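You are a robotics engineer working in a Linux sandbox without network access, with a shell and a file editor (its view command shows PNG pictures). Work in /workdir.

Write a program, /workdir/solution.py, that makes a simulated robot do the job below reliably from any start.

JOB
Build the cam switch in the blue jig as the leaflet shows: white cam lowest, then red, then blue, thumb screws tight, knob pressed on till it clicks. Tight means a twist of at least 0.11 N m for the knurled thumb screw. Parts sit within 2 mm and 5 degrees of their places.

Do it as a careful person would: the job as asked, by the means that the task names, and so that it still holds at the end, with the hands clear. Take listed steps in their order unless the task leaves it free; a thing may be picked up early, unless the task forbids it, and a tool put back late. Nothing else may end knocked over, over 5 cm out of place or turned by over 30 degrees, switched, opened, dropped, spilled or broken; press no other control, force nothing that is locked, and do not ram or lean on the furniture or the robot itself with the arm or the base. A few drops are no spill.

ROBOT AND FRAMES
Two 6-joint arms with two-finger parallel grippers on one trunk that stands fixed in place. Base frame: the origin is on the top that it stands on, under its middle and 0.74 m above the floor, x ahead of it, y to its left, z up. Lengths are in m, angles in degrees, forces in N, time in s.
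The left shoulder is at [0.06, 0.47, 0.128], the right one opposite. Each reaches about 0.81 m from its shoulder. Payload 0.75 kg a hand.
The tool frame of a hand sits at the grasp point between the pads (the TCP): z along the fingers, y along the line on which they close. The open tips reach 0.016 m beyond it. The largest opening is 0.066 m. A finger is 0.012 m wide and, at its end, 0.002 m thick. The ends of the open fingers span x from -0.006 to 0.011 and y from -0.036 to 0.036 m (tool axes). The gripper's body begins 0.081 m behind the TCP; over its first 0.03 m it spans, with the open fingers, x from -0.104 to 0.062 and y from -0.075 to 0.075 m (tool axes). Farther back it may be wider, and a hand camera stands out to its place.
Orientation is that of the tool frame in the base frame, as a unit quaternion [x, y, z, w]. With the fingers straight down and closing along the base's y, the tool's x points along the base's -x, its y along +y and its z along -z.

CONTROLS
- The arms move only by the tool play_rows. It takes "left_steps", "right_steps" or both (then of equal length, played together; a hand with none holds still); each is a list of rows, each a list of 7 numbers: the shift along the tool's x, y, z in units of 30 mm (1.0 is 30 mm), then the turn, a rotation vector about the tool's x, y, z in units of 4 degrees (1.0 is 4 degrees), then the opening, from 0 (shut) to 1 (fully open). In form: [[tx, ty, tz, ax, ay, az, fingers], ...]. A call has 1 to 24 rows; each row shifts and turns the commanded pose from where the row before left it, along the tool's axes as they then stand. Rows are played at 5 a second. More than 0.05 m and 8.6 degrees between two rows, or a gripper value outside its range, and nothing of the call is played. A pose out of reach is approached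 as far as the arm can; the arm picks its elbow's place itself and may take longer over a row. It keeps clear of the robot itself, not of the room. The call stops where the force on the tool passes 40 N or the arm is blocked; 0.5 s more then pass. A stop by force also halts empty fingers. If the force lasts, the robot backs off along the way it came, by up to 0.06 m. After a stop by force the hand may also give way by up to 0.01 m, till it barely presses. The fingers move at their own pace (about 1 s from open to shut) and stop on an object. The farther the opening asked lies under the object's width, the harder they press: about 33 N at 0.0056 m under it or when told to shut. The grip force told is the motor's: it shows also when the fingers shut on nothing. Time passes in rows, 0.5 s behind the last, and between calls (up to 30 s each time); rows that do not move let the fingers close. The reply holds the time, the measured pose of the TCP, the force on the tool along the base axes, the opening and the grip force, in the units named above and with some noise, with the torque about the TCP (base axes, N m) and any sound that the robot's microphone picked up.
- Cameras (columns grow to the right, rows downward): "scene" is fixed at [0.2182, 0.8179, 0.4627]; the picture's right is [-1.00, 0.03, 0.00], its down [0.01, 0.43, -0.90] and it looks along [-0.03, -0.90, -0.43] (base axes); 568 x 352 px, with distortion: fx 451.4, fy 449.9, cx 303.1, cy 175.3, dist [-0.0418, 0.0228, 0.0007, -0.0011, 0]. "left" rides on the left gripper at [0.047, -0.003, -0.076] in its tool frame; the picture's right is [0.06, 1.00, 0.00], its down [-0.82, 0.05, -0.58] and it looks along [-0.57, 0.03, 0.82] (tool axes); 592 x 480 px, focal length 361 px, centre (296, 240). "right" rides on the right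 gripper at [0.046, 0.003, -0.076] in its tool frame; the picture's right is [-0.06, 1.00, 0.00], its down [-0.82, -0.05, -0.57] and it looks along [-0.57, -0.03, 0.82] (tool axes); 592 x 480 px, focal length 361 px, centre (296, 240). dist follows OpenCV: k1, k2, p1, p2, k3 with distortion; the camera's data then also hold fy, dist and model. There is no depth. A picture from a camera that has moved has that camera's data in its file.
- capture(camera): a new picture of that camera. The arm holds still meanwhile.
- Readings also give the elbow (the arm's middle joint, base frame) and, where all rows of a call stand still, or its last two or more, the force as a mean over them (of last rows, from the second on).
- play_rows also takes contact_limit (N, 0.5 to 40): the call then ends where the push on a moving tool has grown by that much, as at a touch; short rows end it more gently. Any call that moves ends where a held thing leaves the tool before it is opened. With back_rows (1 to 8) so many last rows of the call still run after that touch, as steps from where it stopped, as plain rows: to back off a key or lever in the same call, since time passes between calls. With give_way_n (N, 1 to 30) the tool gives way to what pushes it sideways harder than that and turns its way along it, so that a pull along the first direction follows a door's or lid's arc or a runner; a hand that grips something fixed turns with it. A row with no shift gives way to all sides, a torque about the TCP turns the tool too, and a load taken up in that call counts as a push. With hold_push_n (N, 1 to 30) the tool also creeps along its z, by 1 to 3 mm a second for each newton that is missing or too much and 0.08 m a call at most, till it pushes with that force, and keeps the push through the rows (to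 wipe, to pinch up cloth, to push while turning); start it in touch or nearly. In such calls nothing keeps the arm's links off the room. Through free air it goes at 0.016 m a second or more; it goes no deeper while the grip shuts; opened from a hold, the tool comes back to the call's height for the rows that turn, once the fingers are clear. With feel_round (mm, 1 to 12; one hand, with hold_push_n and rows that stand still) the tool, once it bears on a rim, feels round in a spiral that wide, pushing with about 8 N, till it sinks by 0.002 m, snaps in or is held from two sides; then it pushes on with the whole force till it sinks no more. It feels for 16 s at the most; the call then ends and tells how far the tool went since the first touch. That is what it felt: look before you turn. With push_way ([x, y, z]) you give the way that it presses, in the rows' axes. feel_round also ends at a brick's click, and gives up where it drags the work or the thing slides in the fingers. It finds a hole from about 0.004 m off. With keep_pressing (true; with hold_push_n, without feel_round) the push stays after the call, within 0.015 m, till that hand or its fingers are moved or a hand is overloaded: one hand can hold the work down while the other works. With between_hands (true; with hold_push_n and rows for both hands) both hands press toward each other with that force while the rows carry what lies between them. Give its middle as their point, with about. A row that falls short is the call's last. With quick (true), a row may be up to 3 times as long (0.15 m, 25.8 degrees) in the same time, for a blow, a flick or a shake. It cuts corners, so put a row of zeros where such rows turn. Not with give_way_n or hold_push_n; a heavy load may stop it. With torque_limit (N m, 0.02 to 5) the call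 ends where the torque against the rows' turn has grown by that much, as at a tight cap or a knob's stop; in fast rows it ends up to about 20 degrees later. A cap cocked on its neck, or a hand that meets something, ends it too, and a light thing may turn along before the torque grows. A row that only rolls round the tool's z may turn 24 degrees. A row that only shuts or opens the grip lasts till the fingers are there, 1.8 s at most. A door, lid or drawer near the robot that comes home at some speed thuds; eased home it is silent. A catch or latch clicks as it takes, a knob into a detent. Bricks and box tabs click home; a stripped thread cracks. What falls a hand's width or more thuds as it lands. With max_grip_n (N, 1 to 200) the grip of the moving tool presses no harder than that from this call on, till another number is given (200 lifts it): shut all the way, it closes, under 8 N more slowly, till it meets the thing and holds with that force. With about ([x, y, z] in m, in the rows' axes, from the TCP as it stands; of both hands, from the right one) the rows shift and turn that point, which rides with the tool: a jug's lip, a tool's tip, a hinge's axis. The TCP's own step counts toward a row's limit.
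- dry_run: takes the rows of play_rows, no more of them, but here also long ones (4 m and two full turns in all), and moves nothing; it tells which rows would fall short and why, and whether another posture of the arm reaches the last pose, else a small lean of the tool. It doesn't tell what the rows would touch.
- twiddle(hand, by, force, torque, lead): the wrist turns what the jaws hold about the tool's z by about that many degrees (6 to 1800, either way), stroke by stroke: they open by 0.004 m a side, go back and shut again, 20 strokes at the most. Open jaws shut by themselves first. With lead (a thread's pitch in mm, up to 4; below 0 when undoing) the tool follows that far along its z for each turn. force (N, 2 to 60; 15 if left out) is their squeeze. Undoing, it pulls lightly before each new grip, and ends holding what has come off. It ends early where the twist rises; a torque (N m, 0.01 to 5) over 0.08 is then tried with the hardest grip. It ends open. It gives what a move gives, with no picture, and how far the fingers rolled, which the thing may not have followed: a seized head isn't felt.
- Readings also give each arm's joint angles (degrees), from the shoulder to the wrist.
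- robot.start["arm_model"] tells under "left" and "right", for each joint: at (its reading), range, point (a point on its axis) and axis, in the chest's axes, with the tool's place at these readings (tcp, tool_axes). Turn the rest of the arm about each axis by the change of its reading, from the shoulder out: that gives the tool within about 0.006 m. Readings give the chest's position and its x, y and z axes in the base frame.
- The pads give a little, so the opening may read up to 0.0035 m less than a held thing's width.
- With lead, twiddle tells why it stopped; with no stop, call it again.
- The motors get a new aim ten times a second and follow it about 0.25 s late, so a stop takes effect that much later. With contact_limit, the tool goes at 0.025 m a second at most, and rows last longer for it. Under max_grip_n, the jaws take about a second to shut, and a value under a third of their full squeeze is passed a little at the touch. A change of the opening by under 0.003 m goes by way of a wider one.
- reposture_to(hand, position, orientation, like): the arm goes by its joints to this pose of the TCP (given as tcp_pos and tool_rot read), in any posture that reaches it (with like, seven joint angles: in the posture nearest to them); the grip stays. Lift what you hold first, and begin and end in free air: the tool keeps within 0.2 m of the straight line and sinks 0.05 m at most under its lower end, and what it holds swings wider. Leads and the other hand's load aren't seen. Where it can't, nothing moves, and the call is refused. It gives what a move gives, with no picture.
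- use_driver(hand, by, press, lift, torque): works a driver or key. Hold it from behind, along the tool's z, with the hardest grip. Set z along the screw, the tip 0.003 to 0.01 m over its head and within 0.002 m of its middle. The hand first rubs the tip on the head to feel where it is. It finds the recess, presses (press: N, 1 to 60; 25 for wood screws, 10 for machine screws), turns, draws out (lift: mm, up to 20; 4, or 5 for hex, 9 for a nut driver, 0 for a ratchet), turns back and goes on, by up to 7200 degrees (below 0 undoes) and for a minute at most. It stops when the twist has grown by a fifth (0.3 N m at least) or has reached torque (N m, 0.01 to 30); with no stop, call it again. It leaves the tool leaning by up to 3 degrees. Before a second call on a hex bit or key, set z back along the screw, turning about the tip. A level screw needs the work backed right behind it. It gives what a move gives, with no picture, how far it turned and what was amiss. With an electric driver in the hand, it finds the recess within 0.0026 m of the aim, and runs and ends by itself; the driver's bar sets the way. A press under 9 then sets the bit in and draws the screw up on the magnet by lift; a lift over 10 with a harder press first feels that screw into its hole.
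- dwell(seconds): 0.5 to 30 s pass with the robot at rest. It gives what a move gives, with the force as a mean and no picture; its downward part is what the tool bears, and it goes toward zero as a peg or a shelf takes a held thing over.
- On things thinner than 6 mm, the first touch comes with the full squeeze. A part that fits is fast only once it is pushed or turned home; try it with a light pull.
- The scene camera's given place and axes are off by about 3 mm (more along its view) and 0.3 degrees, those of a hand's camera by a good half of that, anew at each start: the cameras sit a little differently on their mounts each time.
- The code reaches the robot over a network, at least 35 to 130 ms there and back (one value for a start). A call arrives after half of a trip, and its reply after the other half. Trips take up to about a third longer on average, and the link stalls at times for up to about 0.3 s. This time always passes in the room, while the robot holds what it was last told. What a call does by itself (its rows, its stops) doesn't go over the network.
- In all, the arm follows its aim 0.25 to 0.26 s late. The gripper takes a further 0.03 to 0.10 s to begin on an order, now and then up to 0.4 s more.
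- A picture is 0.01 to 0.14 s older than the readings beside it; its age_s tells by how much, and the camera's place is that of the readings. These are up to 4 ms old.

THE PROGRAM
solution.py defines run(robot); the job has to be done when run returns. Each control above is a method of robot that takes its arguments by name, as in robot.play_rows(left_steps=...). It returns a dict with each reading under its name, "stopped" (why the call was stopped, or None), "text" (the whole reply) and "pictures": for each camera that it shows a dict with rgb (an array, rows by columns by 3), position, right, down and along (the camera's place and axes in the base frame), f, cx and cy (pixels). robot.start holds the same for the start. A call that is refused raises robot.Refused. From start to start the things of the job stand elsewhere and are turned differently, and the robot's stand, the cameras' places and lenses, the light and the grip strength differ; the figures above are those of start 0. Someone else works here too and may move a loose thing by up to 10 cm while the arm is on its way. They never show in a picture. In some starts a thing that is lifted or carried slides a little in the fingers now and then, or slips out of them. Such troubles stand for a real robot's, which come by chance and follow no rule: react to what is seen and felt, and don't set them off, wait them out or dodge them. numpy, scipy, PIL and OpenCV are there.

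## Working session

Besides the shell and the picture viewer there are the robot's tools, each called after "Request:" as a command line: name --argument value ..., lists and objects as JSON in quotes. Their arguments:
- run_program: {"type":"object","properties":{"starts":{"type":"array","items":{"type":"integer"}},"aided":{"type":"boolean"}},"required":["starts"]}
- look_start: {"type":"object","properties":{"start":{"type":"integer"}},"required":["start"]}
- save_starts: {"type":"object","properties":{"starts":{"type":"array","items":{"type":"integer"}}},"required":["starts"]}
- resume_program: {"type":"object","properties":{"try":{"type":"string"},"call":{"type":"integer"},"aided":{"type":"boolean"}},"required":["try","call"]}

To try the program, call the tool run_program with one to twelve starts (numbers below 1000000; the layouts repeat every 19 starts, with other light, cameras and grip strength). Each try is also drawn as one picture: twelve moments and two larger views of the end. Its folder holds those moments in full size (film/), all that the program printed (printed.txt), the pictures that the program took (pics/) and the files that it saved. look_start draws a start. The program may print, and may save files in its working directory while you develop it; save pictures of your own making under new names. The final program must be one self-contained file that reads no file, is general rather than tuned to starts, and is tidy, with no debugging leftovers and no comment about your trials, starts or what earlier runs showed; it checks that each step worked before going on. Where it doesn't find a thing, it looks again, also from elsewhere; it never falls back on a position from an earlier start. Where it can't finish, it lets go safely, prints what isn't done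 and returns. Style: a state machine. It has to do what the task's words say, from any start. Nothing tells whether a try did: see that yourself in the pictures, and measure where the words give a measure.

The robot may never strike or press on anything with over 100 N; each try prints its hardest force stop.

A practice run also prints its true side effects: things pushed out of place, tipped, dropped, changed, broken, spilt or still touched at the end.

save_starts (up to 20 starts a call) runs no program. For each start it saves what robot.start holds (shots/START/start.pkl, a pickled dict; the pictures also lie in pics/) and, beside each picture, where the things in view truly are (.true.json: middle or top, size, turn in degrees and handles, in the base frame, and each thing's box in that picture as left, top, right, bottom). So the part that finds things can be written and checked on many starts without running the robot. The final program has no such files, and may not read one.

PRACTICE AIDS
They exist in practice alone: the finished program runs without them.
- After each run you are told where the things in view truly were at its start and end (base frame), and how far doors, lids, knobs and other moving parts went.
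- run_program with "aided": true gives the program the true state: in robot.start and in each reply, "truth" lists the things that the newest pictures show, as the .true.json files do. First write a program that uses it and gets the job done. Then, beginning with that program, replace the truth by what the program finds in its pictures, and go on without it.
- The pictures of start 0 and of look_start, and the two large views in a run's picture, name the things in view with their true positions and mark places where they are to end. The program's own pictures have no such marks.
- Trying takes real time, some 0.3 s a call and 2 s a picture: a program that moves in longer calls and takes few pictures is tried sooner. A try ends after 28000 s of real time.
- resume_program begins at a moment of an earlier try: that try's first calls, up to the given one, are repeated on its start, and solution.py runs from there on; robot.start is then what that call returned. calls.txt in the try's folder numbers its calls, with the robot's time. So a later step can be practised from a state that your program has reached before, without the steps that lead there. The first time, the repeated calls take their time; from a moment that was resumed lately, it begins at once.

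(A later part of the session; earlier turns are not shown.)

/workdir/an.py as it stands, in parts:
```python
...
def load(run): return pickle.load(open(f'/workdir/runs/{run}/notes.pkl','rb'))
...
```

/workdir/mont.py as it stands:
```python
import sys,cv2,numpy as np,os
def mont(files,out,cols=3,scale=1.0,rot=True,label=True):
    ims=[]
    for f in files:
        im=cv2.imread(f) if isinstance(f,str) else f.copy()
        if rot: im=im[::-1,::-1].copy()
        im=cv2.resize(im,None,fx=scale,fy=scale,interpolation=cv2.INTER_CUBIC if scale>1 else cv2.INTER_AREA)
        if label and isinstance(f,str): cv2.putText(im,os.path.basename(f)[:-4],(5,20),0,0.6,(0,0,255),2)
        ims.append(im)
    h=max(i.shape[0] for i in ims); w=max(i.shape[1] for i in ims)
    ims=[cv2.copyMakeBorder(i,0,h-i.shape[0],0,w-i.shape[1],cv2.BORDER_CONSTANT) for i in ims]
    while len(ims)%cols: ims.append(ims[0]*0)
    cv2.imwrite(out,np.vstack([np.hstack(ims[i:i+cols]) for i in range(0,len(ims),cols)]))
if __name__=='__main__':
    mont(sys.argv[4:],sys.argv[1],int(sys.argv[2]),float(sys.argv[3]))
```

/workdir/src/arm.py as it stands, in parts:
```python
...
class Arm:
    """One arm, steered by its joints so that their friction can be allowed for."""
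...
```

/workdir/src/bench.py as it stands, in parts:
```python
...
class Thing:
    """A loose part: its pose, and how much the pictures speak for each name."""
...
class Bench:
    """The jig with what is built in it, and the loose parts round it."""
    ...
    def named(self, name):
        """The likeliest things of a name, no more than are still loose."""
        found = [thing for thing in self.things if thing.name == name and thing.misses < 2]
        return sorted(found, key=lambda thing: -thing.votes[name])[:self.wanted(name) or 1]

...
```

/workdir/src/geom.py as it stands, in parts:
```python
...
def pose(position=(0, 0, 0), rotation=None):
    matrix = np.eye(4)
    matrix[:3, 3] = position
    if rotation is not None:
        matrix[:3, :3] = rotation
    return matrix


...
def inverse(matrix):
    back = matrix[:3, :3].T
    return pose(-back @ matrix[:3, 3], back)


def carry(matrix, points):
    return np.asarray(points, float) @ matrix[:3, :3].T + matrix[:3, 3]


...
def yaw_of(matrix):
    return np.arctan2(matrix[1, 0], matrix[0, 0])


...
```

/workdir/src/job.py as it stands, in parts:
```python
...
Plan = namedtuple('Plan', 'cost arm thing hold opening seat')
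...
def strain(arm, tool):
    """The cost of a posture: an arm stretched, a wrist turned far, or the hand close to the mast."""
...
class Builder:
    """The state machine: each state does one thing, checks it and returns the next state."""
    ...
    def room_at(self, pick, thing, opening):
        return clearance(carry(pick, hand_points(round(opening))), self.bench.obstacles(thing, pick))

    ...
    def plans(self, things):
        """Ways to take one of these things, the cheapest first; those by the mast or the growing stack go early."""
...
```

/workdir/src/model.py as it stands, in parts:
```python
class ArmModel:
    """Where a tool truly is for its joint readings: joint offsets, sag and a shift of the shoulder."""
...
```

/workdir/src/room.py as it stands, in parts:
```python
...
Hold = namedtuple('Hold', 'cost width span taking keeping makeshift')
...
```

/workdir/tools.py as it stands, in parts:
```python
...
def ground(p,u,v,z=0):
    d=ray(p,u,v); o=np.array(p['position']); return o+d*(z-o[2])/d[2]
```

```bash
cd /workdir; cat src/geom.py src/track.py src/kin.py; cat ed.py; cat _b.py
```

```text
import math
from collections import namedtuple
from functools import lru_cache
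from itertools import chain, product

import cv2
import numpy as np
from scipy.spatial.transform import Rotation

# ---------------------------------------------------------------- poses (mm, 4 x 4)


def pose(position=(0, 0, 0), rotation=None):
    matrix = np.eye(4)
    matrix[:3, 3] = position
    if rotation is not None:
        matrix[:3, :3] = rotation
    return matrix


def rotation_of(vector):
    x, y, z = map(float, vector)
    angle = math.sqrt(x * x + y * y + z * z) + 1e-30
    cross = np.array([[0, -z, y], [z, 0, -x], [-y, x, 0]]) / angle
    return np.eye(3) + math.sin(angle) * cross + (1 - math.cos(angle)) * cross @ cross


def vector_of(rotation):
    return Rotation.from_matrix(rotation).as_rotvec()


def upright(position, yaw=0.0):
    return pose(position, rotation_of((0, 0, yaw)))


def inverse(matrix):
    back = matrix[:3, :3].T
    return pose(-back @ matrix[:3, 3], back)


def carry(matrix, points):
    return np.asarray(points, float) @ matrix[:3, :3].T + matrix[:3, 3]


def nudged(matrix, step):
    """The pose shifted and turned along its own axes."""
    return matrix @ pose(step[:3], rotation_of(step[3:]))


def gap(start, end):
    """The shift and turn from one pose to another, along the first one's axes."""
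    between = inverse(start) @ end
    return np.r_[between[:3, 3], vector_of(between[:3, :3])]


def yaw_of(matrix):
    return np.arctan2(matrix[1, 0], matrix[0, 0])


def levelled(matrix, height=0.0):
    return upright((matrix[0, 3], matrix[1, 3], height), yaw_of(matrix))


def wrap(angle, period=2 * np.pi):
    return (angle + period / 2) % period - period / 2


def unit(vectors):
    return vectors / np.maximum(np.linalg.norm(vectors, axis=-1, keepdims=True), 1e-12)


# ---------------------------------------------------------------- shapes


def box(half_x, half_y, cut=0.0):
    """A rectangle's outline; its corners may be cut, each by its own length."""
    corners = []
    for k, (sx, sy) in enumerate(((1, 1), (-1, 1), (-1, -1), (1, -1))):
        length = np.broadcast_to(cut, 4)[k]
        ends = [(sx * half_x, sy * (half_y - length)), (sx * (half_x - length), sy * half_y)]
        corners += ends[::sx * sy] if length else ends[:1]
    return np.array(corners, float)


def oval(a, b=None, turn=0.0):
    angles = np.arange(24) * np.pi / 12
    points = np.c_[a * np.cos(angles), (b or a) * np.sin(angles)]
    return points @ rotation_of((0, 0, np.radians(turn)))[:2, :2].T


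class Block:
    """An outline swept through levels of (height, inset): a solid, a hole or, with one level, a mark."""

    def __init__(self, outline, levels, at=(0, 0), hole=False, faint=(), core=None):
        along = unit(np.roll(outline, -1, 0) - outline)
        inward = np.c_[-along[:, 1], along[:, 0]]
        before = np.roll(inward, 1, 0)
        mitre = (inward + before) / (1 + (inward * before).sum(1))[:, None]
        self.rings = np.array([np.c_[outline + at + inset * mitre, np.full(len(outline), z)] for z, inset in levels])
        self.hole, self.faint, self.round = hole, faint, len(outline) >= 24
        rise = self.rings[1:] - self.rings[:-1]
        self.normals = unit(np.cross(np.c_[along, np.zeros(len(along))], rise))
        self.core = core

    def edges(self):
        """Rows of start, end, the two faces' normals, and whether it shows only as an outline."""
        up = np.tile([0.0, 0.0, 1.0], (self.rings.shape[1], 1))
        walls = list(-self.normals if self.hole else self.normals)
        faces = [up] + walls + [up] if self.hole or not walls else [-up] + walls + [up]
        rows = []
        for k, ring in enumerate(self.rings):
            if k not in self.faint:
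                rows.append(np.c_[ring, np.roll(ring, -1, 0), faces[k], faces[k + 1], np.zeros(len(ring))])
        for k, wall in enumerate(walls):
            if self.rings[k + 1, 0, 2] - self.rings[k, 0, 2] > 2.5 and not (self.hole and self.round):
                rows.append(np.c_[self.rings[k], self.rings[k + 1], wall, np.roll(wall, 1, 0),
                                  np.full(len(wall), self.round)])
        return np.vstack(rows) if rows else np.zeros((0, 13))

    def volumes(self):
        """Convex pieces, each as the planes that bound it."""
        if self.core is not None:
            return self.core.volumes()

        def piece(first, last):
            normals = self.normals[first:last].reshape(-1, 3)
            offsets = (normals * self.rings[first:last].reshape(-1, 3)).sum(1)
            caps = [[0, 0, -1, -self.rings[first, 0, 2]], [0, 0, 1, self.rings[last, 0, 2]]]
            return np.vstack([np.c_[normals, offsets], caps])

        count = len(self.normals)
        return [piece(k, k + 1) for k in range(count)] if self.hole else [piece(0, count)][:count]


def passage(planes, origins, rays, margin):
    """Where along each ray a convex piece begins and ends."""
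    slope = planes[:, :3] @ rays.T + 1e-11
    cut = (planes[:, 3:] + margin - planes[:, :3] @ origins.T) / slope
    return np.where(slope < 0, cut, 0.0).max(0), np.where(slope > 0, cut, 1.0).min(0)


class Shape:
    """A part's blocks, with points along its edges."""

    def __init__(self, blocks, spacing=1.5):
        self.solids = [v for b in blocks if not b.hole for v in b.volumes()]
        self.holes = [v for b in blocks if b.hole for v in b.volumes()]
        corners = np.vstack([b.rings.reshape(-1, 3) for b in blocks])
        self.low, self.high = corners.min(0), corners.max(0)
        self.bounds = np.c_[np.vstack([np.eye(3), -np.eye(3)]), np.r_[self.high, -self.low]]
        edges = np.vstack([b.edges() for b in blocks])
        lengths = np.linalg.norm(edges[:, 3:6] - edges[:, :3], axis=1)
        counts = np.maximum(1, np.round(lengths / spacing)).astype(int)
        share = np.concatenate([(np.arange(n) + 0.5) / n for n in counts])[:, None]
        rows = np.repeat(edges, counts, 0)
        self.points = rows[:, :3] * (1 - share) + rows[:, 3:6] * share
        self.tangents = unit(rows[:, 3:6] - rows[:, :3])
        self.weights = np.repeat(np.minimum(1, lengths / counts / spacing), counts)
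        self.faces = rows[:, 6:12].reshape(-1, 2, 3)
        self.limb = rows[:, 12] > 0

    def hides(self, points, eye):
        """Which points it hides from the eye (both in its own frame)."""
        hidden = np.zeros(len(points), bool)
        begin, end = passage(self.bounds, points, eye - points, 0.0)
        near = np.flatnonzero(begin < end)
        if not len(near):
            return hidden
        origins, rays = points[near], eye - points[near]
        voids = [passage(planes, origins, rays, 0.08) for planes in self.holes]
        for planes in self.solids:
            begin, end = passage(planes, origins, rays, -0.04)
            for _ in range(3):
                for first, last in voids:
                    begin = np.where((first <= begin) & (last > begin), last, begin)
            hidden[near[begin < end]] = True
        return hidden

    def facing(self, eye):
        """The numbers of the edge points that show toward the eye."""
        cosines = np.einsum('nkj,nj->nk', self.faces, unit(eye - self.points))
        front = np.flatnonzero(np.where(self.limb, cosines.prod(1) < 0, cosines.max(1) > 0.03))
        return front[~self.hides(self.points[front], eye)]

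# ---------------------------------------------------------------- pictures

MARGIN = 80


class Picture:
    """One camera picture; poses given to it are in the camera's frame."""

    def __init__(self, data):
        self.rgb = np.ascontiguousarray(data['rgb'][..., :3])
        self.tone = cv2.GaussianBlur(self.rgb.astype(np.float32), (0, 0), 0.5)
        self.focal = float(data['f'])
        self.centre = np.array([data['cx'], data['cy']], float) - 0.5
        self.size = np.array(self.rgb.shape[1::-1])
        axes = np.array([data['right'], data['down'], data['along']], float).T
        self.told = pose(1000 * np.array(data['position'], float), Rotation.from_matrix(axes).as_matrix())
        self.free = np.ones(self.rgb.shape[:2], bool)

    def project(self, points):
        return self.centre + self.focal * points[..., :2] / np.maximum(points[..., 2:], 1.0)

    def rays(self, pixels):
        flat = (np.asarray(pixels, float) - self.centre) / self.focal
        return np.concatenate([flat, np.ones(flat.shape[:-1] + (1,))], -1)

    def shows(self, pixels, border=3):
        inside = ((pixels >= border) & (pixels < self.size - border - 1)).all(-1)
        index = np.clip(np.round(pixels), 0, self.size - 1).astype(int)
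        return inside & self.free[index[..., 1], index[..., 0]]

    def sample(self, image, pixels):
        grid = np.ascontiguousarray(pixels.reshape(len(pixels), -1, 2), np.float32)
        values = cv2.remap(image, grid, None, cv2.INTER_LINEAR, borderMode=cv2.BORDER_REPLICATE)
        return values.reshape(pixels.shape[:-1] + image.shape[2:])

    def crossings(self, pixels, normals, reach):
        """Offsets and strengths of the changes of colour along each normal."""
        steps = np.arange(-reach - 1.5, reach + 1.6, 0.5)
        sideways = normals[:, ::-1] * (-1, 1)
        grid = (pixels[:, None, None] + steps[:, None, None] * normals[:, None, None]
                + np.array([-1.2, 0, 1.2])[:, None] * sideways[:, None, None])
        profile = self.sample(self.tone, grid).mean(2)
        slope = np.sqrt(((profile[:, 3:] - profile[:, :-3]) ** 2).mean(2)) / 1.5
        left, middle, right = slope[:, :-2], slope[:, 1:-1], slope[:, 2:]
        gain = 8 / np.sqrt(profile[:, 2:-3].mean(2) + 8)
        peak = (middle >= left) & (middle > right) & (middle * gain > 1.5)
        offsets = steps[1:-4] + 0.75 + 0.25 * (left - right) / np.minimum(left - 2 * middle + right, -1e-6) * peak
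        strengths = np.where(peak, middle * gain, 0.0)
        best = np.argsort(-strengths, 1)[:, :4]
        return np.take_along_axis(offsets, best, 1), np.take_along_axis(strengths, best, 1)


def visible_edges(picture, members, place, blockers=()):
    """Points, tangents and weights of the edges in view of a group of (shape, pose in the group)."""
    found = []
    placed = [(shape, place @ own) for shape, own in members]
    for (shape, own), (_, seen) in zip(members, placed):
        index = shape.facing(inverse(seen)[:3, 3])
        points = carry(seen, shape.points[index])
        keep = picture.shows(picture.project(points)) & (points[:, 2] > 10)
        index, points = index[keep], points[keep]
        for other, there in placed + list(blockers):
            if there is not seen and len(index):
                back = inverse(there)
                keep = ~other.hides(carry(back, points), back[:3, 3])
                index, points = index[keep], points[keep]
        found.append(np.c_[carry(own, shape.points[index]), shape.tangents[index] @ own[:3, :3].T,
                           shape.weights[index]])
    found = np.vstack(found)
    return found[:, :3], found[:, 3:6], found[:, 6]


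def edge_normals(picture, place, points, tangents):
    pixels = picture.project(carry(place, points))
    along = picture.project(carry(place, points + 0.1 * tangents)) - pixels
    return pixels, unit(along)[:, ::-1] * (-1, 1)


def edge_jacobian(picture, place, points, normals):
    """How far each edge point moves along its normal for a nudge of the pose."""
    seen = carry(place, points)
    depth = seen[:, 2:]
    pull = np.c_[normals, -(normals * seen[:, :2]).sum(1, keepdims=True) / depth] * picture.focal / depth
    pull = pull @ place[:3, :3]
    return np.c_[pull, np.cross(points, pull)]


class Fit:
    """A pose found in a picture, how sure it is, and the share of the expected edges that were there."""

    def __init__(self, place, information, score, count):
        self.place, self.information, self.score, self.count = place, information, score, count


def fit_edges(picture, members, guess, spread, blockers=(), reaches=(8, 4, 2), start=None):
    """Moves a guessed pose till the group's edges lie on the picture's; spread is how far it may be off."""
    prior = np.diag(1 / np.square(spread)) if np.ndim(spread) == 1 else spread
    place, information, score = guess if start is None else start, prior, 0.0
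    for stage, reach in enumerate(reaches):
        if stage in (0, len(reaches) - 1):
            points, tangents, weights = visible_edges(picture, members, place, blockers)
        if len(points) < 8:
            return Fit(place, prior, 0.0, 0)
        pixels, normals = edge_normals(picture, place, points, tangents)
        offsets, strengths = picture.crossings(pixels, normals, reach)
        clear = strengths / (strengths + 6)
        for width in np.geomspace(reach / 1.5, max(0.5, reach / 4), 5):
            moved = ((picture.project(carry(place, points)) - pixels) * normals).sum(1)
            misses = offsets - moved[:, None]
            liking = clear * np.exp(-0.5 * (misses / width) ** 2)
            total = liking.sum(1)
            miss = (liking * misses).sum(1) / (total + 1e-9)
            trust = weights * total / (total + 0.15) / max(1.0, width) ** 2
            jacobian = edge_jacobian(picture, place, points, normals)
            information = jacobian.T @ (jacobian * trust[:, None]) + prior
            place = nudged(place, np.linalg.solve(information, jacobian.T @ (trust * miss) - prior @ gap(guess, place)))
        hit = (np.minimum(1, strengths / 5) * np.exp(-0.5 * (misses / 0.8) ** 2)).max(1)
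        score = float(hit @ weights / weights.sum())
    return Fit(place, information, score, float(weights.sum()))


def best_of(fits):
    return max(fits, key=lambda fit: fit.score)


def polished(picture, members, guess, spread, fit, blockers=()):
    """Tries to better a fit from poses tipped a little each way."""
    for _ in range(3):
        better = best_of(fit_edges(picture, members, guess, spread, blockers, (8, 4, 2), nudged(fit.place, [0, 0, 0, a, b, 0]))
                         for a, b in ((0, 0), (0.06, 0), (-0.06, 0), (0, 0.06), (0, -0.06)))
        if better.score < fit.score + 0.01:
            break
        fit = better
    return fit


@lru_cache(maxsize=1)
def slopes_of(picture):
    """For eight directions, how sharply the colour changes along it, near each pixel."""
    dx = cv2.Sobel(picture.tone, cv2.CV_32F, 1, 0, scale=1 / 8)
    dy = cv2.Sobel(picture.tone, cv2.CV_32F, 0, 1, scale=1 / 8)
    xx, xy, yy = (dx * dx).mean(2), (dx * dy).mean(2), (dy * dy).mean(2)
    size, direction = np.sqrt(xx + yy), 0.5 * np.arctan2(2 * xy, xx - yy)
    size = np.clip((size * 8 / np.sqrt(picture.tone.mean(2) + 8) - 1) / 5, 0, 1) * picture.free
    layers = [np.square(np.square(np.square(np.cos(direction - k * np.pi / 8)))) * size for k in range(8)]
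    layers = [cv2.GaussianBlur(cv2.dilate(layer.astype(np.float32), np.ones((3, 3))), (0, 0), 0.8) for layer in layers]
    return np.pad(layers, ((0, 0), (MARGIN, MARGIN), (MARGIN, MARGIN)))


def slide(picture, members, place, radius, blockers=()):
    """The best shift of a group's edges across the picture: its score and the pose turned about the camera."""
    points, tangents, weights = visible_edges(picture, members, place, blockers)
    if len(points) < 8:
        return 0.0, place
    some = slice(None, None, max(1, len(points) // 150))
    pixels, normals = edge_normals(picture, place, points[some], tangents[some])
    bins = np.round(np.arctan2(normals[:, 1], normals[:, 0]) * 8 / np.pi).astype(int) % 8
    slopes, radius = slopes_of(picture), min(radius, MARGIN)
    votes = np.zeros((2 * radius + 1, 2 * radius + 1), np.float32)
    for (u, v), k, weight in zip(np.round(pixels).astype(int) + MARGIN - radius, bins, weights[some]):
        votes += weight * slopes[k, v:v + 2 * radius + 1, u:u + 2 * radius + 1]
    shift = np.array(np.unravel_index(votes.argmax(), votes.shape))[::-1] - radius
    before, after = unit(picture.rays([pixels.mean(0), pixels.mean(0) + shift]))
    return votes.max() / weights[some].sum(), pose(rotation=rotation_of(np.cross(before, after))) @ place

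# ---------------------------------------------------------------- arm geometry

UPPER_ARM, UPPER_ARM_BEND, FOREARM, HAND = 305.85, np.arctan2(59.55, 300), 300.0, 199.8
JOINT_LOW = np.radians([-172, -100, 14, -172, 8, -172])
JOINT_HIGH = np.radians([172, 68, 175, 172, 123, 172])
X, Y, Z = np.eye(3)


def hanging(position, heading):
    """The tool with its fingers down and its camera looking toward the heading."""
    return pose(position, rotation_of(Z * heading) @ np.diag([-1.0, 1.0, -1.0]))


def links(shoulder, joints):
    """The tool's pose, and each joint's point and axis."""
    waist = rotation_of(Z * joints[0])
    elbow = shoulder + waist @ rotation_of(Y * (joints[1] + UPPER_ARM_BEND)) @ Z * UPPER_ARM
    forearm = waist @ rotation_of(Y * (joints[1] + joints[2]))
    wrist = elbow + forearm @ Z * FOREARM
    rolled = forearm @ rotation_of(Z * joints[3])
    tool = rolled @ rotation_of(Y * joints[4]) @ rotation_of(Z * joints[5])
    points = np.array([shoulder, shoulder, elbow, wrist, wrist, wrist])
    axes = np.array([Z, waist @ Y, waist @ Y, forearm @ Z, rolled @ Y, tool @ Z])
    return pose(wrist + tool @ Z * HAND, tool), points, axes


def joints_for(shoulder, tool):
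    """The joint angles that give this pose with the elbow up, or None beyond the arm's length."""
    wrist = tool[:3, 3] - tool[:3, 2] * HAND - shoulder
    cosine = (wrist @ wrist - UPPER_ARM ** 2 - FOREARM ** 2) / (2 * UPPER_ARM * FOREARM)
    if abs(cosine) > 1:
        return None
    bend = np.arccos(cosine)
    waist = np.arctan2(wrist[1], wrist[0])
    lean = np.arctan2(np.hypot(*wrist[:2]), wrist[2]) - np.arctan2(FOREARM * np.sin(bend), UPPER_ARM + FOREARM * cosine)
    rest = (rotation_of(Z * waist) @ rotation_of(Y * (lean + bend))).T @ tool[:3, :3]
    return np.array([waist, lean - UPPER_ARM_BEND, bend + UPPER_ARM_BEND, np.arctan2(rest[1, 2], rest[0, 2]),
                     np.arccos(np.clip(rest[2, 2], -1, 1)), np.arctan2(rest[2, 1], -rest[2, 0])])
def sub(f,a,b):
    f='/workdir/src/'+f+'.py'; s=open(f).read(); assert a in s,(f,a[:70]); assert s.count(a)==1,('many',a[:70]); open(f,'w').write(s.replace(a,b))
def cut(f,a,b,new):
    """replace from marker a up to (not including) marker b"""
    f='/workdir/src/'+f+'.py'; s=open(f).read(); i=s.index(a); j=s.index(b,i+1) if b else len(s); open(f,'w').write(s[:i]+new+s[j:])
from an import *
import re
def scene(st):
    T={}
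    for f in glob.glob(f'shots/{st}/**/*.true.json',recursive=True):
        j=json.load(open(f)); L=j if isinstance(j,list) else [v for v in j.values() if isinstance(v,list)][0]
        for t in L: T[(t['name'],tuple(t['centre']))]=t
    return list(T.values())
if __name__=='__main__':
  for st in (9,4,17,14):
    print(st,[(t['name'][-9:],[round(1000*x) for x in t['centre'][:2]],t['yaw']) for t in scene(st) if np.hypot(*t['centre'][:2])<0.2])
```

```bash
cd /workdir; export OMP_NUM_THREADS=1; cat > _a.py <<'E'
from an import *
for st in range(19):
    S=pickle.load(open(f'shots/{st}/start.pkl','rb'))
    print(st,[ (np.array(S[h+'_tcp_pos'])*1000).round().tolist()+[np.round(S[h+'_joint angles']).tolist()[4:]] for h in('left','right')])
E
python _a.py; python sk.py 022 2>&1 | head -40; cat sk.py
```

```text
0 [[305.0, 373.0, 248.0, [0.0, 94.0, 21.0]], [395.0, -469.0, 203.0, [0.0, 85.0, 0.0]]]
1 [[314.0, 421.0, 314.0, [-0.0, 106.0, 11.0]], [289.0, -5.0, 213.0, [0.0, 108.0, 64.0]]]
2 [[395.0, 427.0, 254.0, [-0.0, 95.0, 7.0]], [395.0, -470.0, 203.0, [-0.0, 86.0, 0.0]]]
3 [[288.0, -2.0, 213.0, [0.0, 112.0, 64.0]], [310.0, -394.0, 281.0, [-0.0, 100.0, 17.0]]]
4 [[303.0, 330.0, 315.0, [0.0, 106.0, 30.0]], [289.0, 4.0, 214.0, [0.0, 112.0, 64.0]]]
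5 [[396.0, 469.0, 242.0, [-0.0, 93.0, 0.0]], [325.0, -501.0, 248.0, [-0.0, 94.0, -7.0]]]
6 [[332.0, 473.0, 267.0, [-0.0, 97.0, -1.0]], [395.0, -471.0, 203.0, [-0.0, 86.0, 0.0]]]
7 [[300.0, 292.0, 330.0, [0.0, 110.0, 36.0]], [395.0, -470.0, 203.0, [-0.0, 86.0, -0.0]]]
8 [[328.0, 365.0, 290.0, [0.0, 102.0, 21.0]], [290.0, 8.0, 213.0, [0.0, 115.0, 64.0]]]
9 [[290.0, 302.0, 341.0, [0.0, 112.0, 36.0]], [395.0, -469.0, 203.0, [0.0, 85.0, 0.0]]]
10 [[395.0, 469.0, 204.0, [-0.0, 85.0, 0.0]], [350.0, -427.0, 312.0, [-0.0, 106.0, 8.0]]]
11 [[396.0, 470.0, 248.0, [-0.0, 94.0, -0.0]], [364.0, -466.0, 253.0, [0.0, 94.0, 0.0]]]
12 [[396.0, 471.0, 255.0, [-0.0, 95.0, -0.0]], [353.0, -468.0, 259.0, [0.0, 96.0, 0.0]]]
13 [[350.0, 40.0, 213.0, [0.0, 109.0, 56.0]], [343.0, -239.0, 253.0, [0.0, 96.0, 39.0]]]
14 [[303.0, 289.0, 310.0, [0.0, 106.0, 37.0]], [396.0, -470.0, 204.0, [-0.0, 85.0, -0.0]]]
15 [[299.0, 292.0, 292.0, [0.0, 102.0, 36.0]], [395.0, -470.0, 203.0, [-0.0, 86.0, -0.0]]]
16 [[286.0, 306.0, 337.0, [0.0, 111.0, 36.0]], [288.0, 4.0, 213.0, [0.0, 113.0, 64.0]]]
17 [[254.0, 332.0, 338.0, [0.0, 111.0, 35.0]], [395.0, -470.0, 204.0, [-0.0, 86.0, -0.0]]]
18 [[395.0, 470.0, 204.0, [-0.0, 85.0, 0.0]], [357.0, -372.0, 304.0, [0.0, 104.0, 18.0]]]
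022_start20 16 left  s243:-1/- s243:3/- s243:3/- s243:0/- s243:5/- s243:4/- s243:1/- s243:8/- s243:7/- H173:1!/- s242:9/- H243:15/- H56:1!/- H80:5!/- H80:0!/- H71:1!/- H71:4!/- t2:-6T/- t1:-7T/- t2:-11T/-
022_start20 17 left  s257:2/- s257:1/- s257:4/- s257:1/- s257:1/- s257:2/- s257:9/- s257:13/- H248:0!/- s97:0!/- s257:9/- H102:-4!/- H35:-19T/- H84:3!/- H138:-2!/- H227:2!/- t1:-7T/- t2:-6T/- t1:-3T/-
022_start21 16 left  s243:6/- s243:2/- s243:1/- s243:4/- s243:1/- s243:-2/- s243:6/- s243:1/- s94:-3!/- s29:7!/- s243:4/- s243:4/- s243:2/- H242:13/- H243:-5/- t52:0/- t52:21/- t51:4/- s57:-2!/- t51:19/- t24:-5T/- t22:8T/-
022_start21 17 left  s257:1/- s257:0/- s257:0/- s257:0/- s258:-2/- s256:14/- s257:11/- s257:10/- s242:1!/- s224:4!/- s240:-2!/- s162:-1!/- s161:-1!/- s118:-1!/- t2:-11T/- t2:-4T/- t2:-7T/-
022_start23 16 left  s243:1/- s243:8/- s243:5/- s243:4/- s243:4/- s243:4/- s243:6/- s243:0/- s242:6/- s242:10/- s243:2/- H243:1/- H243:-8/- H243:-9/- t51:-4/- t38:-14T/- t2:-6T/-
022_start23 17 left  s257:0/- s257:6/- s257:0/- s257:4/- s257:2/- s257:6/- s257:4/- s243:5!/- s257:8/- s258:-1!/- s258:-1!/- s195:-4!/- s257:0!/- t3:-2T/- t5:-6T/- t4:-5T/-
022_start24 16 right  s243:7/- s243:2/- s243:-2/- s243:4/- s243:6/- s243:2/- s243:2/- s243:-4/- s243:4/- s243:-2/- H97:3!/- s243:4/- H50:1!/- H243:6/- H93:2!/- H86:2!/- t13:3T/- t10:-2T/- t11:-3T/-
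022_start24 17 right  s257:4/- s258:2/- s257:6/- s257:1/- s257:5/- s257:2/- s257:1/- s257:8/- H213:4!/- H240:0!/- H185:5!/- H149:-2!/- H177:2!/- H179:1!/- t20:-5T/- t6:-7T/- t5:-5T/-
022_start26 16 left  s157:7/- s157:2/- s157:1/- s157:3/- s157:2/- s157:2/- s157:2/- s157:2/- s157:3/- s157:1/- s157:4/- s157:1/- s157:3/- s157:6/- s158:-1!/- H107:-2!/- H107:1!/- H117:2!/- H87:-2!/- H40:2!/- H26:-5!/- H54:1!/- H33:3!/- H24:0!/- H51:1!/- H27:-7!/- H39:0!/- t12:-3T/- t11:-3T/- t10:-10T/-
022_start26 17 left  s257:2/- s257:2/- s257:1/- s257:4/- s257:3/- s257:4/- s257:6/- H64:3!/- s257:9/- H236:6!/- H258:0!/- H223:-2!/- H226:-3!/- H257:3!/- t2:-14T/- t2:-5T/- t2:-15T/-
022_start27 16 left  s229:2/- s229:4/- s229:1/- s228:0/- s228:3/- s228:6/- s228:6/- s228:4/- s228:2/- s229:11/- s119:-3!/- s229:-5/- s85:-4!/- H228:10/- s140:0!/- s134:-5!/- t23:-9T/- t25:-6T/- t26:-5T/-
022_start27 17 left  s257:0/- s257:1/- s258:0/- s257:-2/- s257:9/- s257:13/- s257:-1/- s227:-1!/- s219:-6!/- H219:4!/- s253:2!/- s205:-3!/- s196:-1!/- s189:1!/- t4:-3T/- t4:-11T/- t4:0T/-
022_start30 16 right  s243:2/- s243:-2/- s243:1/- s243:3/- s243:-3/- s243:5/- s243:0/- s243:4/- s243:6/- s243:9/- s243:6/- H243:6/- H243:-13/- s48:1!/- t51:10/- t21:-4T/- H242:15/- s198:5!/- s93:-1!/- t17:0T/- t16:-6T/- t16:-2T/-
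022_start30 17 right  s243:2/- s243:1/- s243:1/- s243:4/- s243:-6/- s242:8/- s243:-3/- s242:13/- s242:12/- s243:7/- s243:4/- H242:20/- H243:6/- H242:13/- t18:2T/- t18:-1T/- t21:-5T/-
022_start32 16 right  s243:4/- s243:3/- s243:1/- s243:5/- s243:7/- s243:-1/- s243:4/- s243:5/- s243:6/- s190:2!/- H76:5!/- s26:4!/- s29:2!/- H130:-2!/- H138:-1!/- H103:-3!/- H5:1!/- H28:3!/- H62:0!/- H243:5/- t51:12/- t9:0T/- t8:-5T/-
022_start32 17 left  s257:3/- s257:3/- s257:-1/- s257:2/- s257:3/- s257:11/- s257:2/- H210:-2!/- s256:14/- s257:14/- s257:9/- H256:19/- s83:-1!/- H48:-1!/- H257:5/- t14:-4T/- t17:-4T/- t18:2T/-
022_start34 16 left  s229:5/- s229:0/- s229:0/- s229:2/- s229:5/- s229:3/- s229:2/- s228:7/- s229:-3/- s228:17/- H160:-8!/- s229:6/- H228:19/- H228:-9/- H229:-9/- t2:-5T/- t2:-19T/- t19:-5T/-
022_start34 17 left  s257:5/- s257:7/- s257:11/- s257:14/- s257:12/- s257:14/- s257:12/- s257:11/- s257:11/- s257:13/- s257:14/- H257:10/- H257:13/- t51:12/- t51:9/- t51:14/- H257:13/- H257:10/- t16:-4T/- t19:-7T/- t2:-5T/-
022_start35 16 left  s229:2/- s229:1/- s229:0/- s228:0/- s229:2/- s228:3/- s229:0/- s228:0/- s229:-2/- s228:11/- s228:10/- s228:11/- H229:-5/- H175:-1!/- H227:24/- t5:-6T/- t7:-7T/- t6:-18T/-
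022_start35 17 left  s257:-2/- s258:0/- s257:14/- s257:13/- s257:8/- s258:4/- s257:13/- H257:-1!/- s257:11/- s257:8/- s257:8/- H257:10/- H257:15/- t51:9/- t21:-7T/- t22:-11T/-
from an import *
for r in sorted(glob.glob(f'runs/{sys.argv[1]}_start*/notes.pkl')):
  N,C=load(r.split('/')[1])
  for k in (16,17):
    line='';last=None;hand=''
    for n in [n for n in N if n[3]=='stroke' and n[1]==k]:
        hand=[h for h in('left','right') if h+'_steps' in C[n[2]-1][1]][0]; R=C[n[2]-1][2]
        T=[t for t in R.get('truth',[]) if 'screw' in t['name'] and np.hypot(*(np.array(t['centre'][:2])-R[hand+'_tcp_pos'][:2]))<0.028]
        y=T[0]['yaw'] if T else None; d='-' if y is None or last is None else f'{(last-y+20)%360-20:.0f}'; last=y
        line+=f' {"t" if n[5]<0.15 else "s" if n[4]<21 else "H"}{n[6]:.0f}:{100*n[9]:.0f}{"T" if "orque" in str(R["stopped"]) else "!" if R["stopped"] else ""}/{d}'
    if line: print(r[5:-10],k,hand,line)
```

```bash
cd /workdir; ls runs/022_start34 runs/022_start34/film; cat runs/022_start34/printed.txt; tail -3 runs/022_start34/calls.txt; ls runs | head -100 | tr '\n' ' '; df -h . | tail -1
```

```text
runs/022_start34:
calls.txt
film
film.png
notes.pkl
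pics
printed.txt
solution.py

runs/022_start34/film:
00_0s.png
01_42s.png
02_107s.png
03_177s.png
04_265s.png
05_363s.png
06_499s.png
07_682s.png
08_888s.png
09_1092s.png
10_1285s.png
11_1473s.png
['finish', 20]
1005 1465.6 s dry_run
1006 1471.1 s play_rows
1007 1472.5 s play_rows
002_start1 003_start10 004_start10 005_start0 005_start10 006_start0 007_start10 008_start10 009_start0 009_start1 009_start10 009_start11 009_start13 009_start2 009_start3 009_start4 009_start5 009_start6 009_start7 009_start8 010_start0 011_start0 012_start3 013_start0 013_start12 013_start14 013_start18 013_start3 013_start9 014_start0 014_start12 014_start14 014_start18 014_start3 014_start9 015_start13 015_start4 015_start9 016_start0 016_start12 016_start14 016_start15 016_start16 016_start3 017_start0 017_start12 017_start14 017_start16 017_start3 017_start5 018_start0 018_start12 018_start16 018_start3 018_start5 019_start5 020_start10 020_start13 020_start4 020_start9 021_start0 021_start10 021_start12 021_start13 021_start14 021_start15 021_start17 021_start18 021_start3 021_start4 021_start6 021_start9 022_start20 022_start21 022_start23 022_start24 022_start25 022_start26 022_start27 022_start30 022_start32 022_start34 022_start35 022_start36 /dev/vda        252G  4.2G   77G   6% /
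```

```bash
cd /workdir; export OMP_NUM_THREADS=1; cat > _a.py <<'E'
from an import *
for r in sorted(glob.glob(f'runs/022_start*/notes.pkl')):
  N,C=load(r.split('/')[1]); S=[n for n in N if n[3]=='state' and n[1]>=16]
  if not S: continue
  jig=[n for n in N if n[3]=='map'][-1][4]; last=None; print(r[5:-10])
  for i,c in enumerate(C):
    if i<S[0][2] or not c[2] or c[0]!='capture': continue
    T=[t for t in c[2].get('truth',[]) if 'screw' in t['name'] and np.hypot(*(np.array(t['centre'][:2])*1000-jig[:2,3]))<40]
    if T:
        st=[n for n in S if n[2]<=i][-1]
        s=[(('A' if carry(inverse(jig),np.array(t['centre'])*1000)[0]>0 else 'B'),t['centre'][2],t['yaw'],t.get('tilt')) for t in T]
        if s!=last: print('   ',i,st[1],st[0],s)
        last=s
E
python _a.py | head -120
```

```text
022_start20
022_start21
022_start23
022_start24
022_start25
022_start26
022_start27
022_start30
022_start32
022_start34
022_start35
```

```bash
cd /workdir; export OMP_NUM_THREADS=1; cat > _a.py <<'E'
from an import *
for r in ('021_start3','022_start34'):
  N,C=load(r); S=[n for n in N if n[3]=='state' and n[1]>=16]; last=None
  for i,c in enumerate(C):
    if i<S[0][2] or not c[2] or 'truth' not in c[2]: continue
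    s=[t['name'].replace('contact ','')[:9] for t in c[2]['truth']]
    if s!=last: print(r,i,c[0],[n for n in S if n[2]<=i][-1][:2],len(s),' '.join(s))
    last=s
E
python _a.py | cut -c1-260 | head -40
```

```text
021_start3 591 play_rows ('choose', 16) 16 switch fo deck white cam bridge deck red cam bridge deck blue cam detent ho star whee front pla dial ring knurled t knurled t bar knob
022_start34 572 play_rows ('choose', 16) 16 switch fo deck white cam bridge bridge deck red cam bridge bridge deck blue cam bridge bridge detent ho star whee front pla
```

```bash
cd /workdir; export OMP_NUM_THREADS=1; python an.py 022_start36 0-3 | cut -c1-330 | tail -42; python an.py 022_start23 0-12 | grep -B2 -A8 set_down | cut -c1-250 | head -40
```

```text
[0 calibrate t24 c22] #31stack 0.91/1282 #34stack 0.88/1334 #40stack 0.78/1280 #43stack 0.80/1327 key[ 19. -13.] key[ 15. -10.] key[17. -8.] key[10.  1.] key[10.  1.] key[ 6. -0.] key[ 6. -4.] key[13. -5.] key[10. -5.]
[0 choose t77 c46] cost 103.0 right foot at [224. -37.] tilt 0 w58 o66.0
[0 approach t77 c48] key[ 8. -8.]
[0 grasp t112 c51] s1.9@18 s1.3 s0.2 s0.2@18 sink26.8>24.5F1 grip 57.2 32.7 [ 0.6 -0.4  2.2 -0.6 -0.3  0.2]
[0 lift t125 c57] #59held 0.68/599[ 0.7 -0.1  1.1 -0.5 -0.3  0.3]
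[0 bring t127 c59] #62held 0.66/599[ 0. -0. -0. -0. -0. -0.] #62stack 0.85/190
[0 align t132 c63] #64held 0.66/599[-0.   0.   0.1 -0.   0.  -0. ] #64stack 0.82/251 s0.3@8 s0.3@8
[0 insert t132 c64] sink19.0>20.9F5 sink16.3>16.8F6 sink13.5>16.5F13 inserted 0.5 0
[0 release t136 c67]
[0 check t142 c72] #73stack 0.79/947 #73placed 0.66/713[-0.2  0.3  1.1  0.1 -1.5  0.2]
[1 choose t142 c73] cost 101.7 right deck at [ 163. -323.] tilt 0 w58 o66.0
[1 approach t142 c75]
[1 grasp t146 c78] s0.5@9 s0.5@9 sink22.5>23.7F5 grip 57.4 32.9 [-0.3  0.7 -1.2  0.2  0.1 -0. ]
[1 lift t166 c82] #84held 0.75/849[-0.1  0.   0.7  0.  -0.  -0.1]
[1 bring t168 c84] #87held 0.69/849[-0.1  0.   0.1 -0.   0.   0. ] #87stack 0.62/261
[1 align t174 c88] #89held 0.71/849[-0.1  0.   0.   0.1  0.1  0. ] #89stack 0.60/264 s0.2@7 s0.2@7
[1 insert t174 c89] sink41.6>39.7F-1 sink38.4>36.8F4 sink35.1>34.8F6 sink31.8>34.7F13 inserted 0.4 0
[1 release t179 c93]
[1 check t185 c98] #99stack 0.79/1020 #99placed 0.70/905[-0.9 -0.1  1.2  0.2  0.4  0.1]
[2 choose t185 c99] cost 92.5 left bridge at [43. 81.] tilt 15 w24 o41.04966354193004
[2 approach t199 c103]
[2 grasp t206 c107] s0.6@13 s0.6@13 sink23.8>23.2F1 grip 25.8 33.0 [-0.8  0.4  0.7  0.4  0.   0.2]
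[2 lift t218 c112] stopped stopped in row 5 (left hand): the held thing left the tool; the commanded pose is now the measured one []
[2 mend t220 c113]
[2 choose t222 c115] cost 97.8 left bridge at [151.  58.] tilt 0 w24 o36.0
[2 approach t223 c118]
[2 grasp t226 c121] s1.0@12 s1.0@12 sink23.5>22.5F1 grip 22.9 33.2 [-0.7  0.6  1.  -0.3 -0.3  0.3]
[2 lift t240 c126] #128held 0.76/82[-0.1 -0.2 -0.4  0.1  0.2 -0.2]
[2 bring t242 c128] #131held 0.75/82[ 0.1 -0.   0.  -0.  -0.1 -0.2] #131stack 0.71/1273
[2 align t247 c132] #133held 0.75/82[ 0.1 -0.   0.  -0.  -0.1 -0.4] #133stack 0.71/1202 s1.5@11 s1.5@11 s0.7 s0.7 s0.2 #137held 0.73/82[-0.  -0.  -0.  -0.   0.  -0.3] #137stack 0.69/1181 s0.2@10 s0.2@10
[2 insert t250 c137] sink49.1>47.3F1 sink46.7>46.0F9 sink44.3>45.9F13 inserted 8.6 9.4
[2 release t254 c140]
[2 check t260 c145] #146stack 0.76/1797 copper 100.0
[3 choose t260 c146] cost 101.9 left bridge at [151.  89.] tilt 0 w24 o36.0
[3 approach t260 c148]
[3 grasp t263 c151] s0.7@11 s0.7@11 sink23.2>23.1F2 grip 22.8 33.4 [-0.1  0.8  0.1 -0.  -0.4  0.3]
[3 lift t276 c156] #158held 0.81/84[-0.2 -0.2 -0.   0.1  0.1 -0.1]
[3 bring t277 c158] #161held 0.74/84[ 0.   0.   0.  -0.  -0.  -0.2] #161stack 0.70/742
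[3 align t283 c162] #163held 0.75/84[ 0.   0.   0.  -0.  -0.1 -0.2] #163stack 0.69/614 s0.1@8 s0.1@8
[3 insert t283 c163] sink49.2>50.2F3 sink46.5>45.5F4 sink43.8>45.2F10 inserted 7.8 9.0
[3 release t287 c166]
[3 check t293 c171] #172stack 0.74/1886 copper 100.0
[2 grasp t184 c107] s0.5@11 s0.5@11 sink22.6>22.3F2 grip 24.9 25.1 [0.9 0.3 0.3 0.1 0.3 0.3]
[2 lift t196 c112]
[2 set_down t198 c113] sink35.7>36.1F4 sink28.7>28.7F5 sink23.7>23.8F5 sink19.7>23.2F8
[2 choose t214 c125] cost 101.6 left bridge at [200.  20.] tilt 0 w24 o36.0
[2 approach t222 c131]
[2 grasp t228 c134] s1.4@10 s0.6 s0.6@10 sink23.8>22.7F1 grip 23.3 24.6 [ 0.3  0.8  1.1  0.6 -0.3  0.3]
[2 lift t234 c139] #141held 0.73/82[ 0.4 -0.1  0.4  0.   0.3 -0.1]
[2 bring t236 c141] #144held 0.65/82[ 0.   0.1 -0.1 -0.  -0.1  0.1] #144stack 0.67/1309
[2 align t242 c145] #146held 0.66/82[-0.   0.1 -0.1 -0.  -0.1 -0.1] #146stack 0.69/1162 s1.0@4 s1.0@4 s1.6 s0.5 s1.6 s0.6 s0.6 s0.1 #153held 0.61/82[-0.3  0.2  0.  -0.   0.2 -0.1] #153stack 0.68/1160 s0.1@5 s0.1@5
[2 insert t247 c153] sink49.1>47.9F2 sink45.1>47.7F12 inserted 10.4 10.2
[2 release t250 c155]
```

```bash
cd /workdir; export OMP_NUM_THREADS=1; cat > _p.py <<'E'
from an import *
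import types
def offline(run,step):
    N,C=load(run); S=[n for n in N if n[3]=='saved' and n[1]==step][0][4]
    b=Builder.__new__(Builder); b.arms=[]
    for h,s in zip(('left','right'),S['arms']):
        a=Arm.__new__(Arm); a.hand=h; a.side=1 if h=='left' else -1; a.model=ArmModel(a.side); a.model.errors,a.lags,a.mount=s[:3]; b.arms.append(a)
    B=b.bench=Bench([a.model for a in b.arms]); B.calibration.jig=S['jig']; B.built=S['built']; b.failed=[]; b.held=None
    for n,p,v in S['things']: t=Thing(n,p); t.votes=v; B.things.append(t)
    B.ground.green,B.ground.covered=[np.unpackbits(x).reshape(280,200)>0 for x in S['ground']]
    strange=cv2.morphologyEx((B.ground.covered&~B.ground.green).astype(np.uint8),cv2.MORPH_OPEN,np.ones((15,15)))
    B.ground.depth=cv2.distanceTransform(cv2.dilate(strange,np.ones((5,5))),cv2.DIST_L2,3)*5
    return b,N,C
def describe(b,p):
    t=p.hold.taking; y=t[:3,1]; pick=p.thing.pose@t
    return f'{p.cost:.0f} {p.arm.hand} w{p.hold.width} span{p.hold.span:.0f} {"M" if p.hold.makeshift else ""} close {np.degrees(np.arctan2(y[0],y[1]))%180:.0f} lean {np.degrees(np.arcsin(y[2])):.0f} tilt {np.degrees(np.arcsin(t[2,0])):.0f} room {b.room_at(pick,p.thing,p.opening):.1f} strain {strain(p.arm,pick):.0f}'
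if __name__=='__main__':
  for run in sys.argv[1:]:
    b,N,C=offline(run,2); print(run,b.bench.jig[:2,3],[(t.name,t.pose[:2,3].round().tolist(),round(np.degrees(yaw_of(t.pose)))) for t in b.bench.things if np.hypot(*t.pose[:2,3])<150])
    th=min(b.bench.named('bridge'),key=lambda t:np.hypot(*t.pose[:2,3])); 
    for k,p in zip(range(14),b.plans([th])): print('  ',describe(b,p))
    print('chosen',describe(b,Plan(*(lambda n:(n[4],b.arms[n[5]=='right'],th,Hold(0,n[9],0,n[8],n[8],False),n[10],None))([n for n in N if n[3]=='plan' and n[1]==2][0]))))
E
python _p.py 022_start36 022_start23 022_start32
```

```text
022_start36 [109.4 -21.2] [('bridge', [102.0, 91.0], 50), ('bridge', [43.0, 81.0], 110), ('screw', [49.0, 118.0], 90)]
   92 left w24 span29 M close 30 lean -15 tilt 0 room 4.6 strain 2
   94 right w24 span27 M close 15 lean 8 tilt -7 room 6.6 strain 4
   92 left w24 span29 M close 30 lean -15 tilt 0 room 7.6 strain 1
   95 right w24 span28 M close 15 lean 0 tilt 0 room 4.2 strain 4
   95 left w24 span29 M close 30 lean -15 tilt 7 room 9.1 strain 4
   93 right w24 span29 M close 15 lean 15 tilt -7 room 9.1 strain 2
   96 right w24 span29 M close 15 lean 8 tilt -7 room 4.0 strain 2
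   96 left w24 span29 M close 30 lean -15 tilt 7 room 7.3 strain 6
   96 right w24 span29 M close 30 lean 8 tilt 0 room 4.1 strain 1
   97 right w24 span28 M close 15 lean 8 tilt 0 room 3.9 strain 4
   95 right w24 span29 M close 30 lean 15 tilt -7 room 6.2 strain 0
   95 right w24 span32 M close 15 lean 15 tilt -7 room 6.5 strain 0
   96 right w24 span29 M close 30 lean 15 tilt -14 room 10.4 strain 3
   97 right w24 span32 M close 15 lean 15 tilt -14 room 8.5 strain 3
chosen 92 left w24 span0  close 30 lean -15 tilt 0 room 4.6 strain 2
022_start23 [107.2 -21. ] [('deck', [12.0, -143.0], 99), ('bridge', [39.0, 63.0], 81), ('screw', [47.0, 119.0], 90)]
   91 right w24 span27 M close 0 lean 15 tilt 0 room 6.6 strain 3
   92 right w24 span26 M close 15 lean 0 tilt 7 room 5.1 strain 6
   93 right w24 span27 M close 0 lean 15 tilt 7 room 3.8 strain 4
   94 right w24 span27 M close 15 lean 8 tilt 7 room 4.1 strain 3
   96 right w24 span28 M close 15 lean 0 tilt 7 room 3.5 strain 6
   97 right w24 span28 M close 15 lean 0 tilt 7 room 5.4 strain 10
   97 right w24 span28 M close 15 lean 8 tilt 7 room 4.1 strain 4
   97 left w24 span27 M close 15 lean 8 tilt 7 room 4.1 strain 10
   101 left w24 span27 M close 15 lean -15 tilt -14 room 2.8 strain 3
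   101 left w24 span28 M close 15 lean 8 tilt 7 room 4.1 strain 11
   101 right w24 span29 M close 30 lean 0 tilt 7 room 3.4 strain 6
   102 left w24 span26 M close 15 lean 0 tilt 7 room 5.1 strain 19
   103 left w24 span28 M close 15 lean 0 tilt 7 room 3.5 strain 16
   109 left w24 span29 M close 15 lean -15 tilt -7 room 1.6 strain 3
chosen 91 right w24 span0  close 0 lean 15 tilt 0 room 6.6 strain 3
022_start32 [194.3  66.8] [('blue cam', [115.0, -82.0], 9), ('bridge', [99.0, -28.0], 107), ('red cam', [41.0, -97.0], 78), ('bridge', [-12.0, 79.0], 90), ('bridge', [92.0, 68.0], 102)]
   71 left w24 span24  close 0 lean 0 tilt -30 room 38.1 strain 0
   79 left w24 span24  close 0 lean 0 tilt -30 room 39.1 strain 0
   79 left w24 span24  close 0 lean 0 tilt -30 room 37.2 strain 0
   82 left w24 span24  close 0 lean 0 tilt 30 room 25.2 strain 6
   85 left w24 span24  close 0 lean 0 tilt 15 room 60.7 strain 23
   87 left w24 span24  close 0 lean 0 tilt 8 room 64.2 strain 29
   89 left w24 span24  close 0 lean 0 tilt 30 room 25.2 strain 6
   90 left w24 span24  close 0 lean 0 tilt 30 room 25.2 strain 6
   90 right w24 span24  close 0 lean 0 tilt 8 room 64.1 strain 10
   91 left w24 span24  close 0 lean 0 tilt 30 room 25.3 strain 6
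   92 left w24 span26 M close 0 lean -8 tilt -28 room 37.3 strain 0
   93 left w24 span24  close 0 lean 0 tilt 15 room 61.0 strain 23
   93 left w24 span24  close 0 lean 0 tilt 15 room 60.0 strain 23
   94 left w24 span24  close 0 lean 0 tilt 8 room 64.3 strain 28
chosen 71 left w24 span0  close 0 lean 0 tilt -30 room 38.1 strain 0
```

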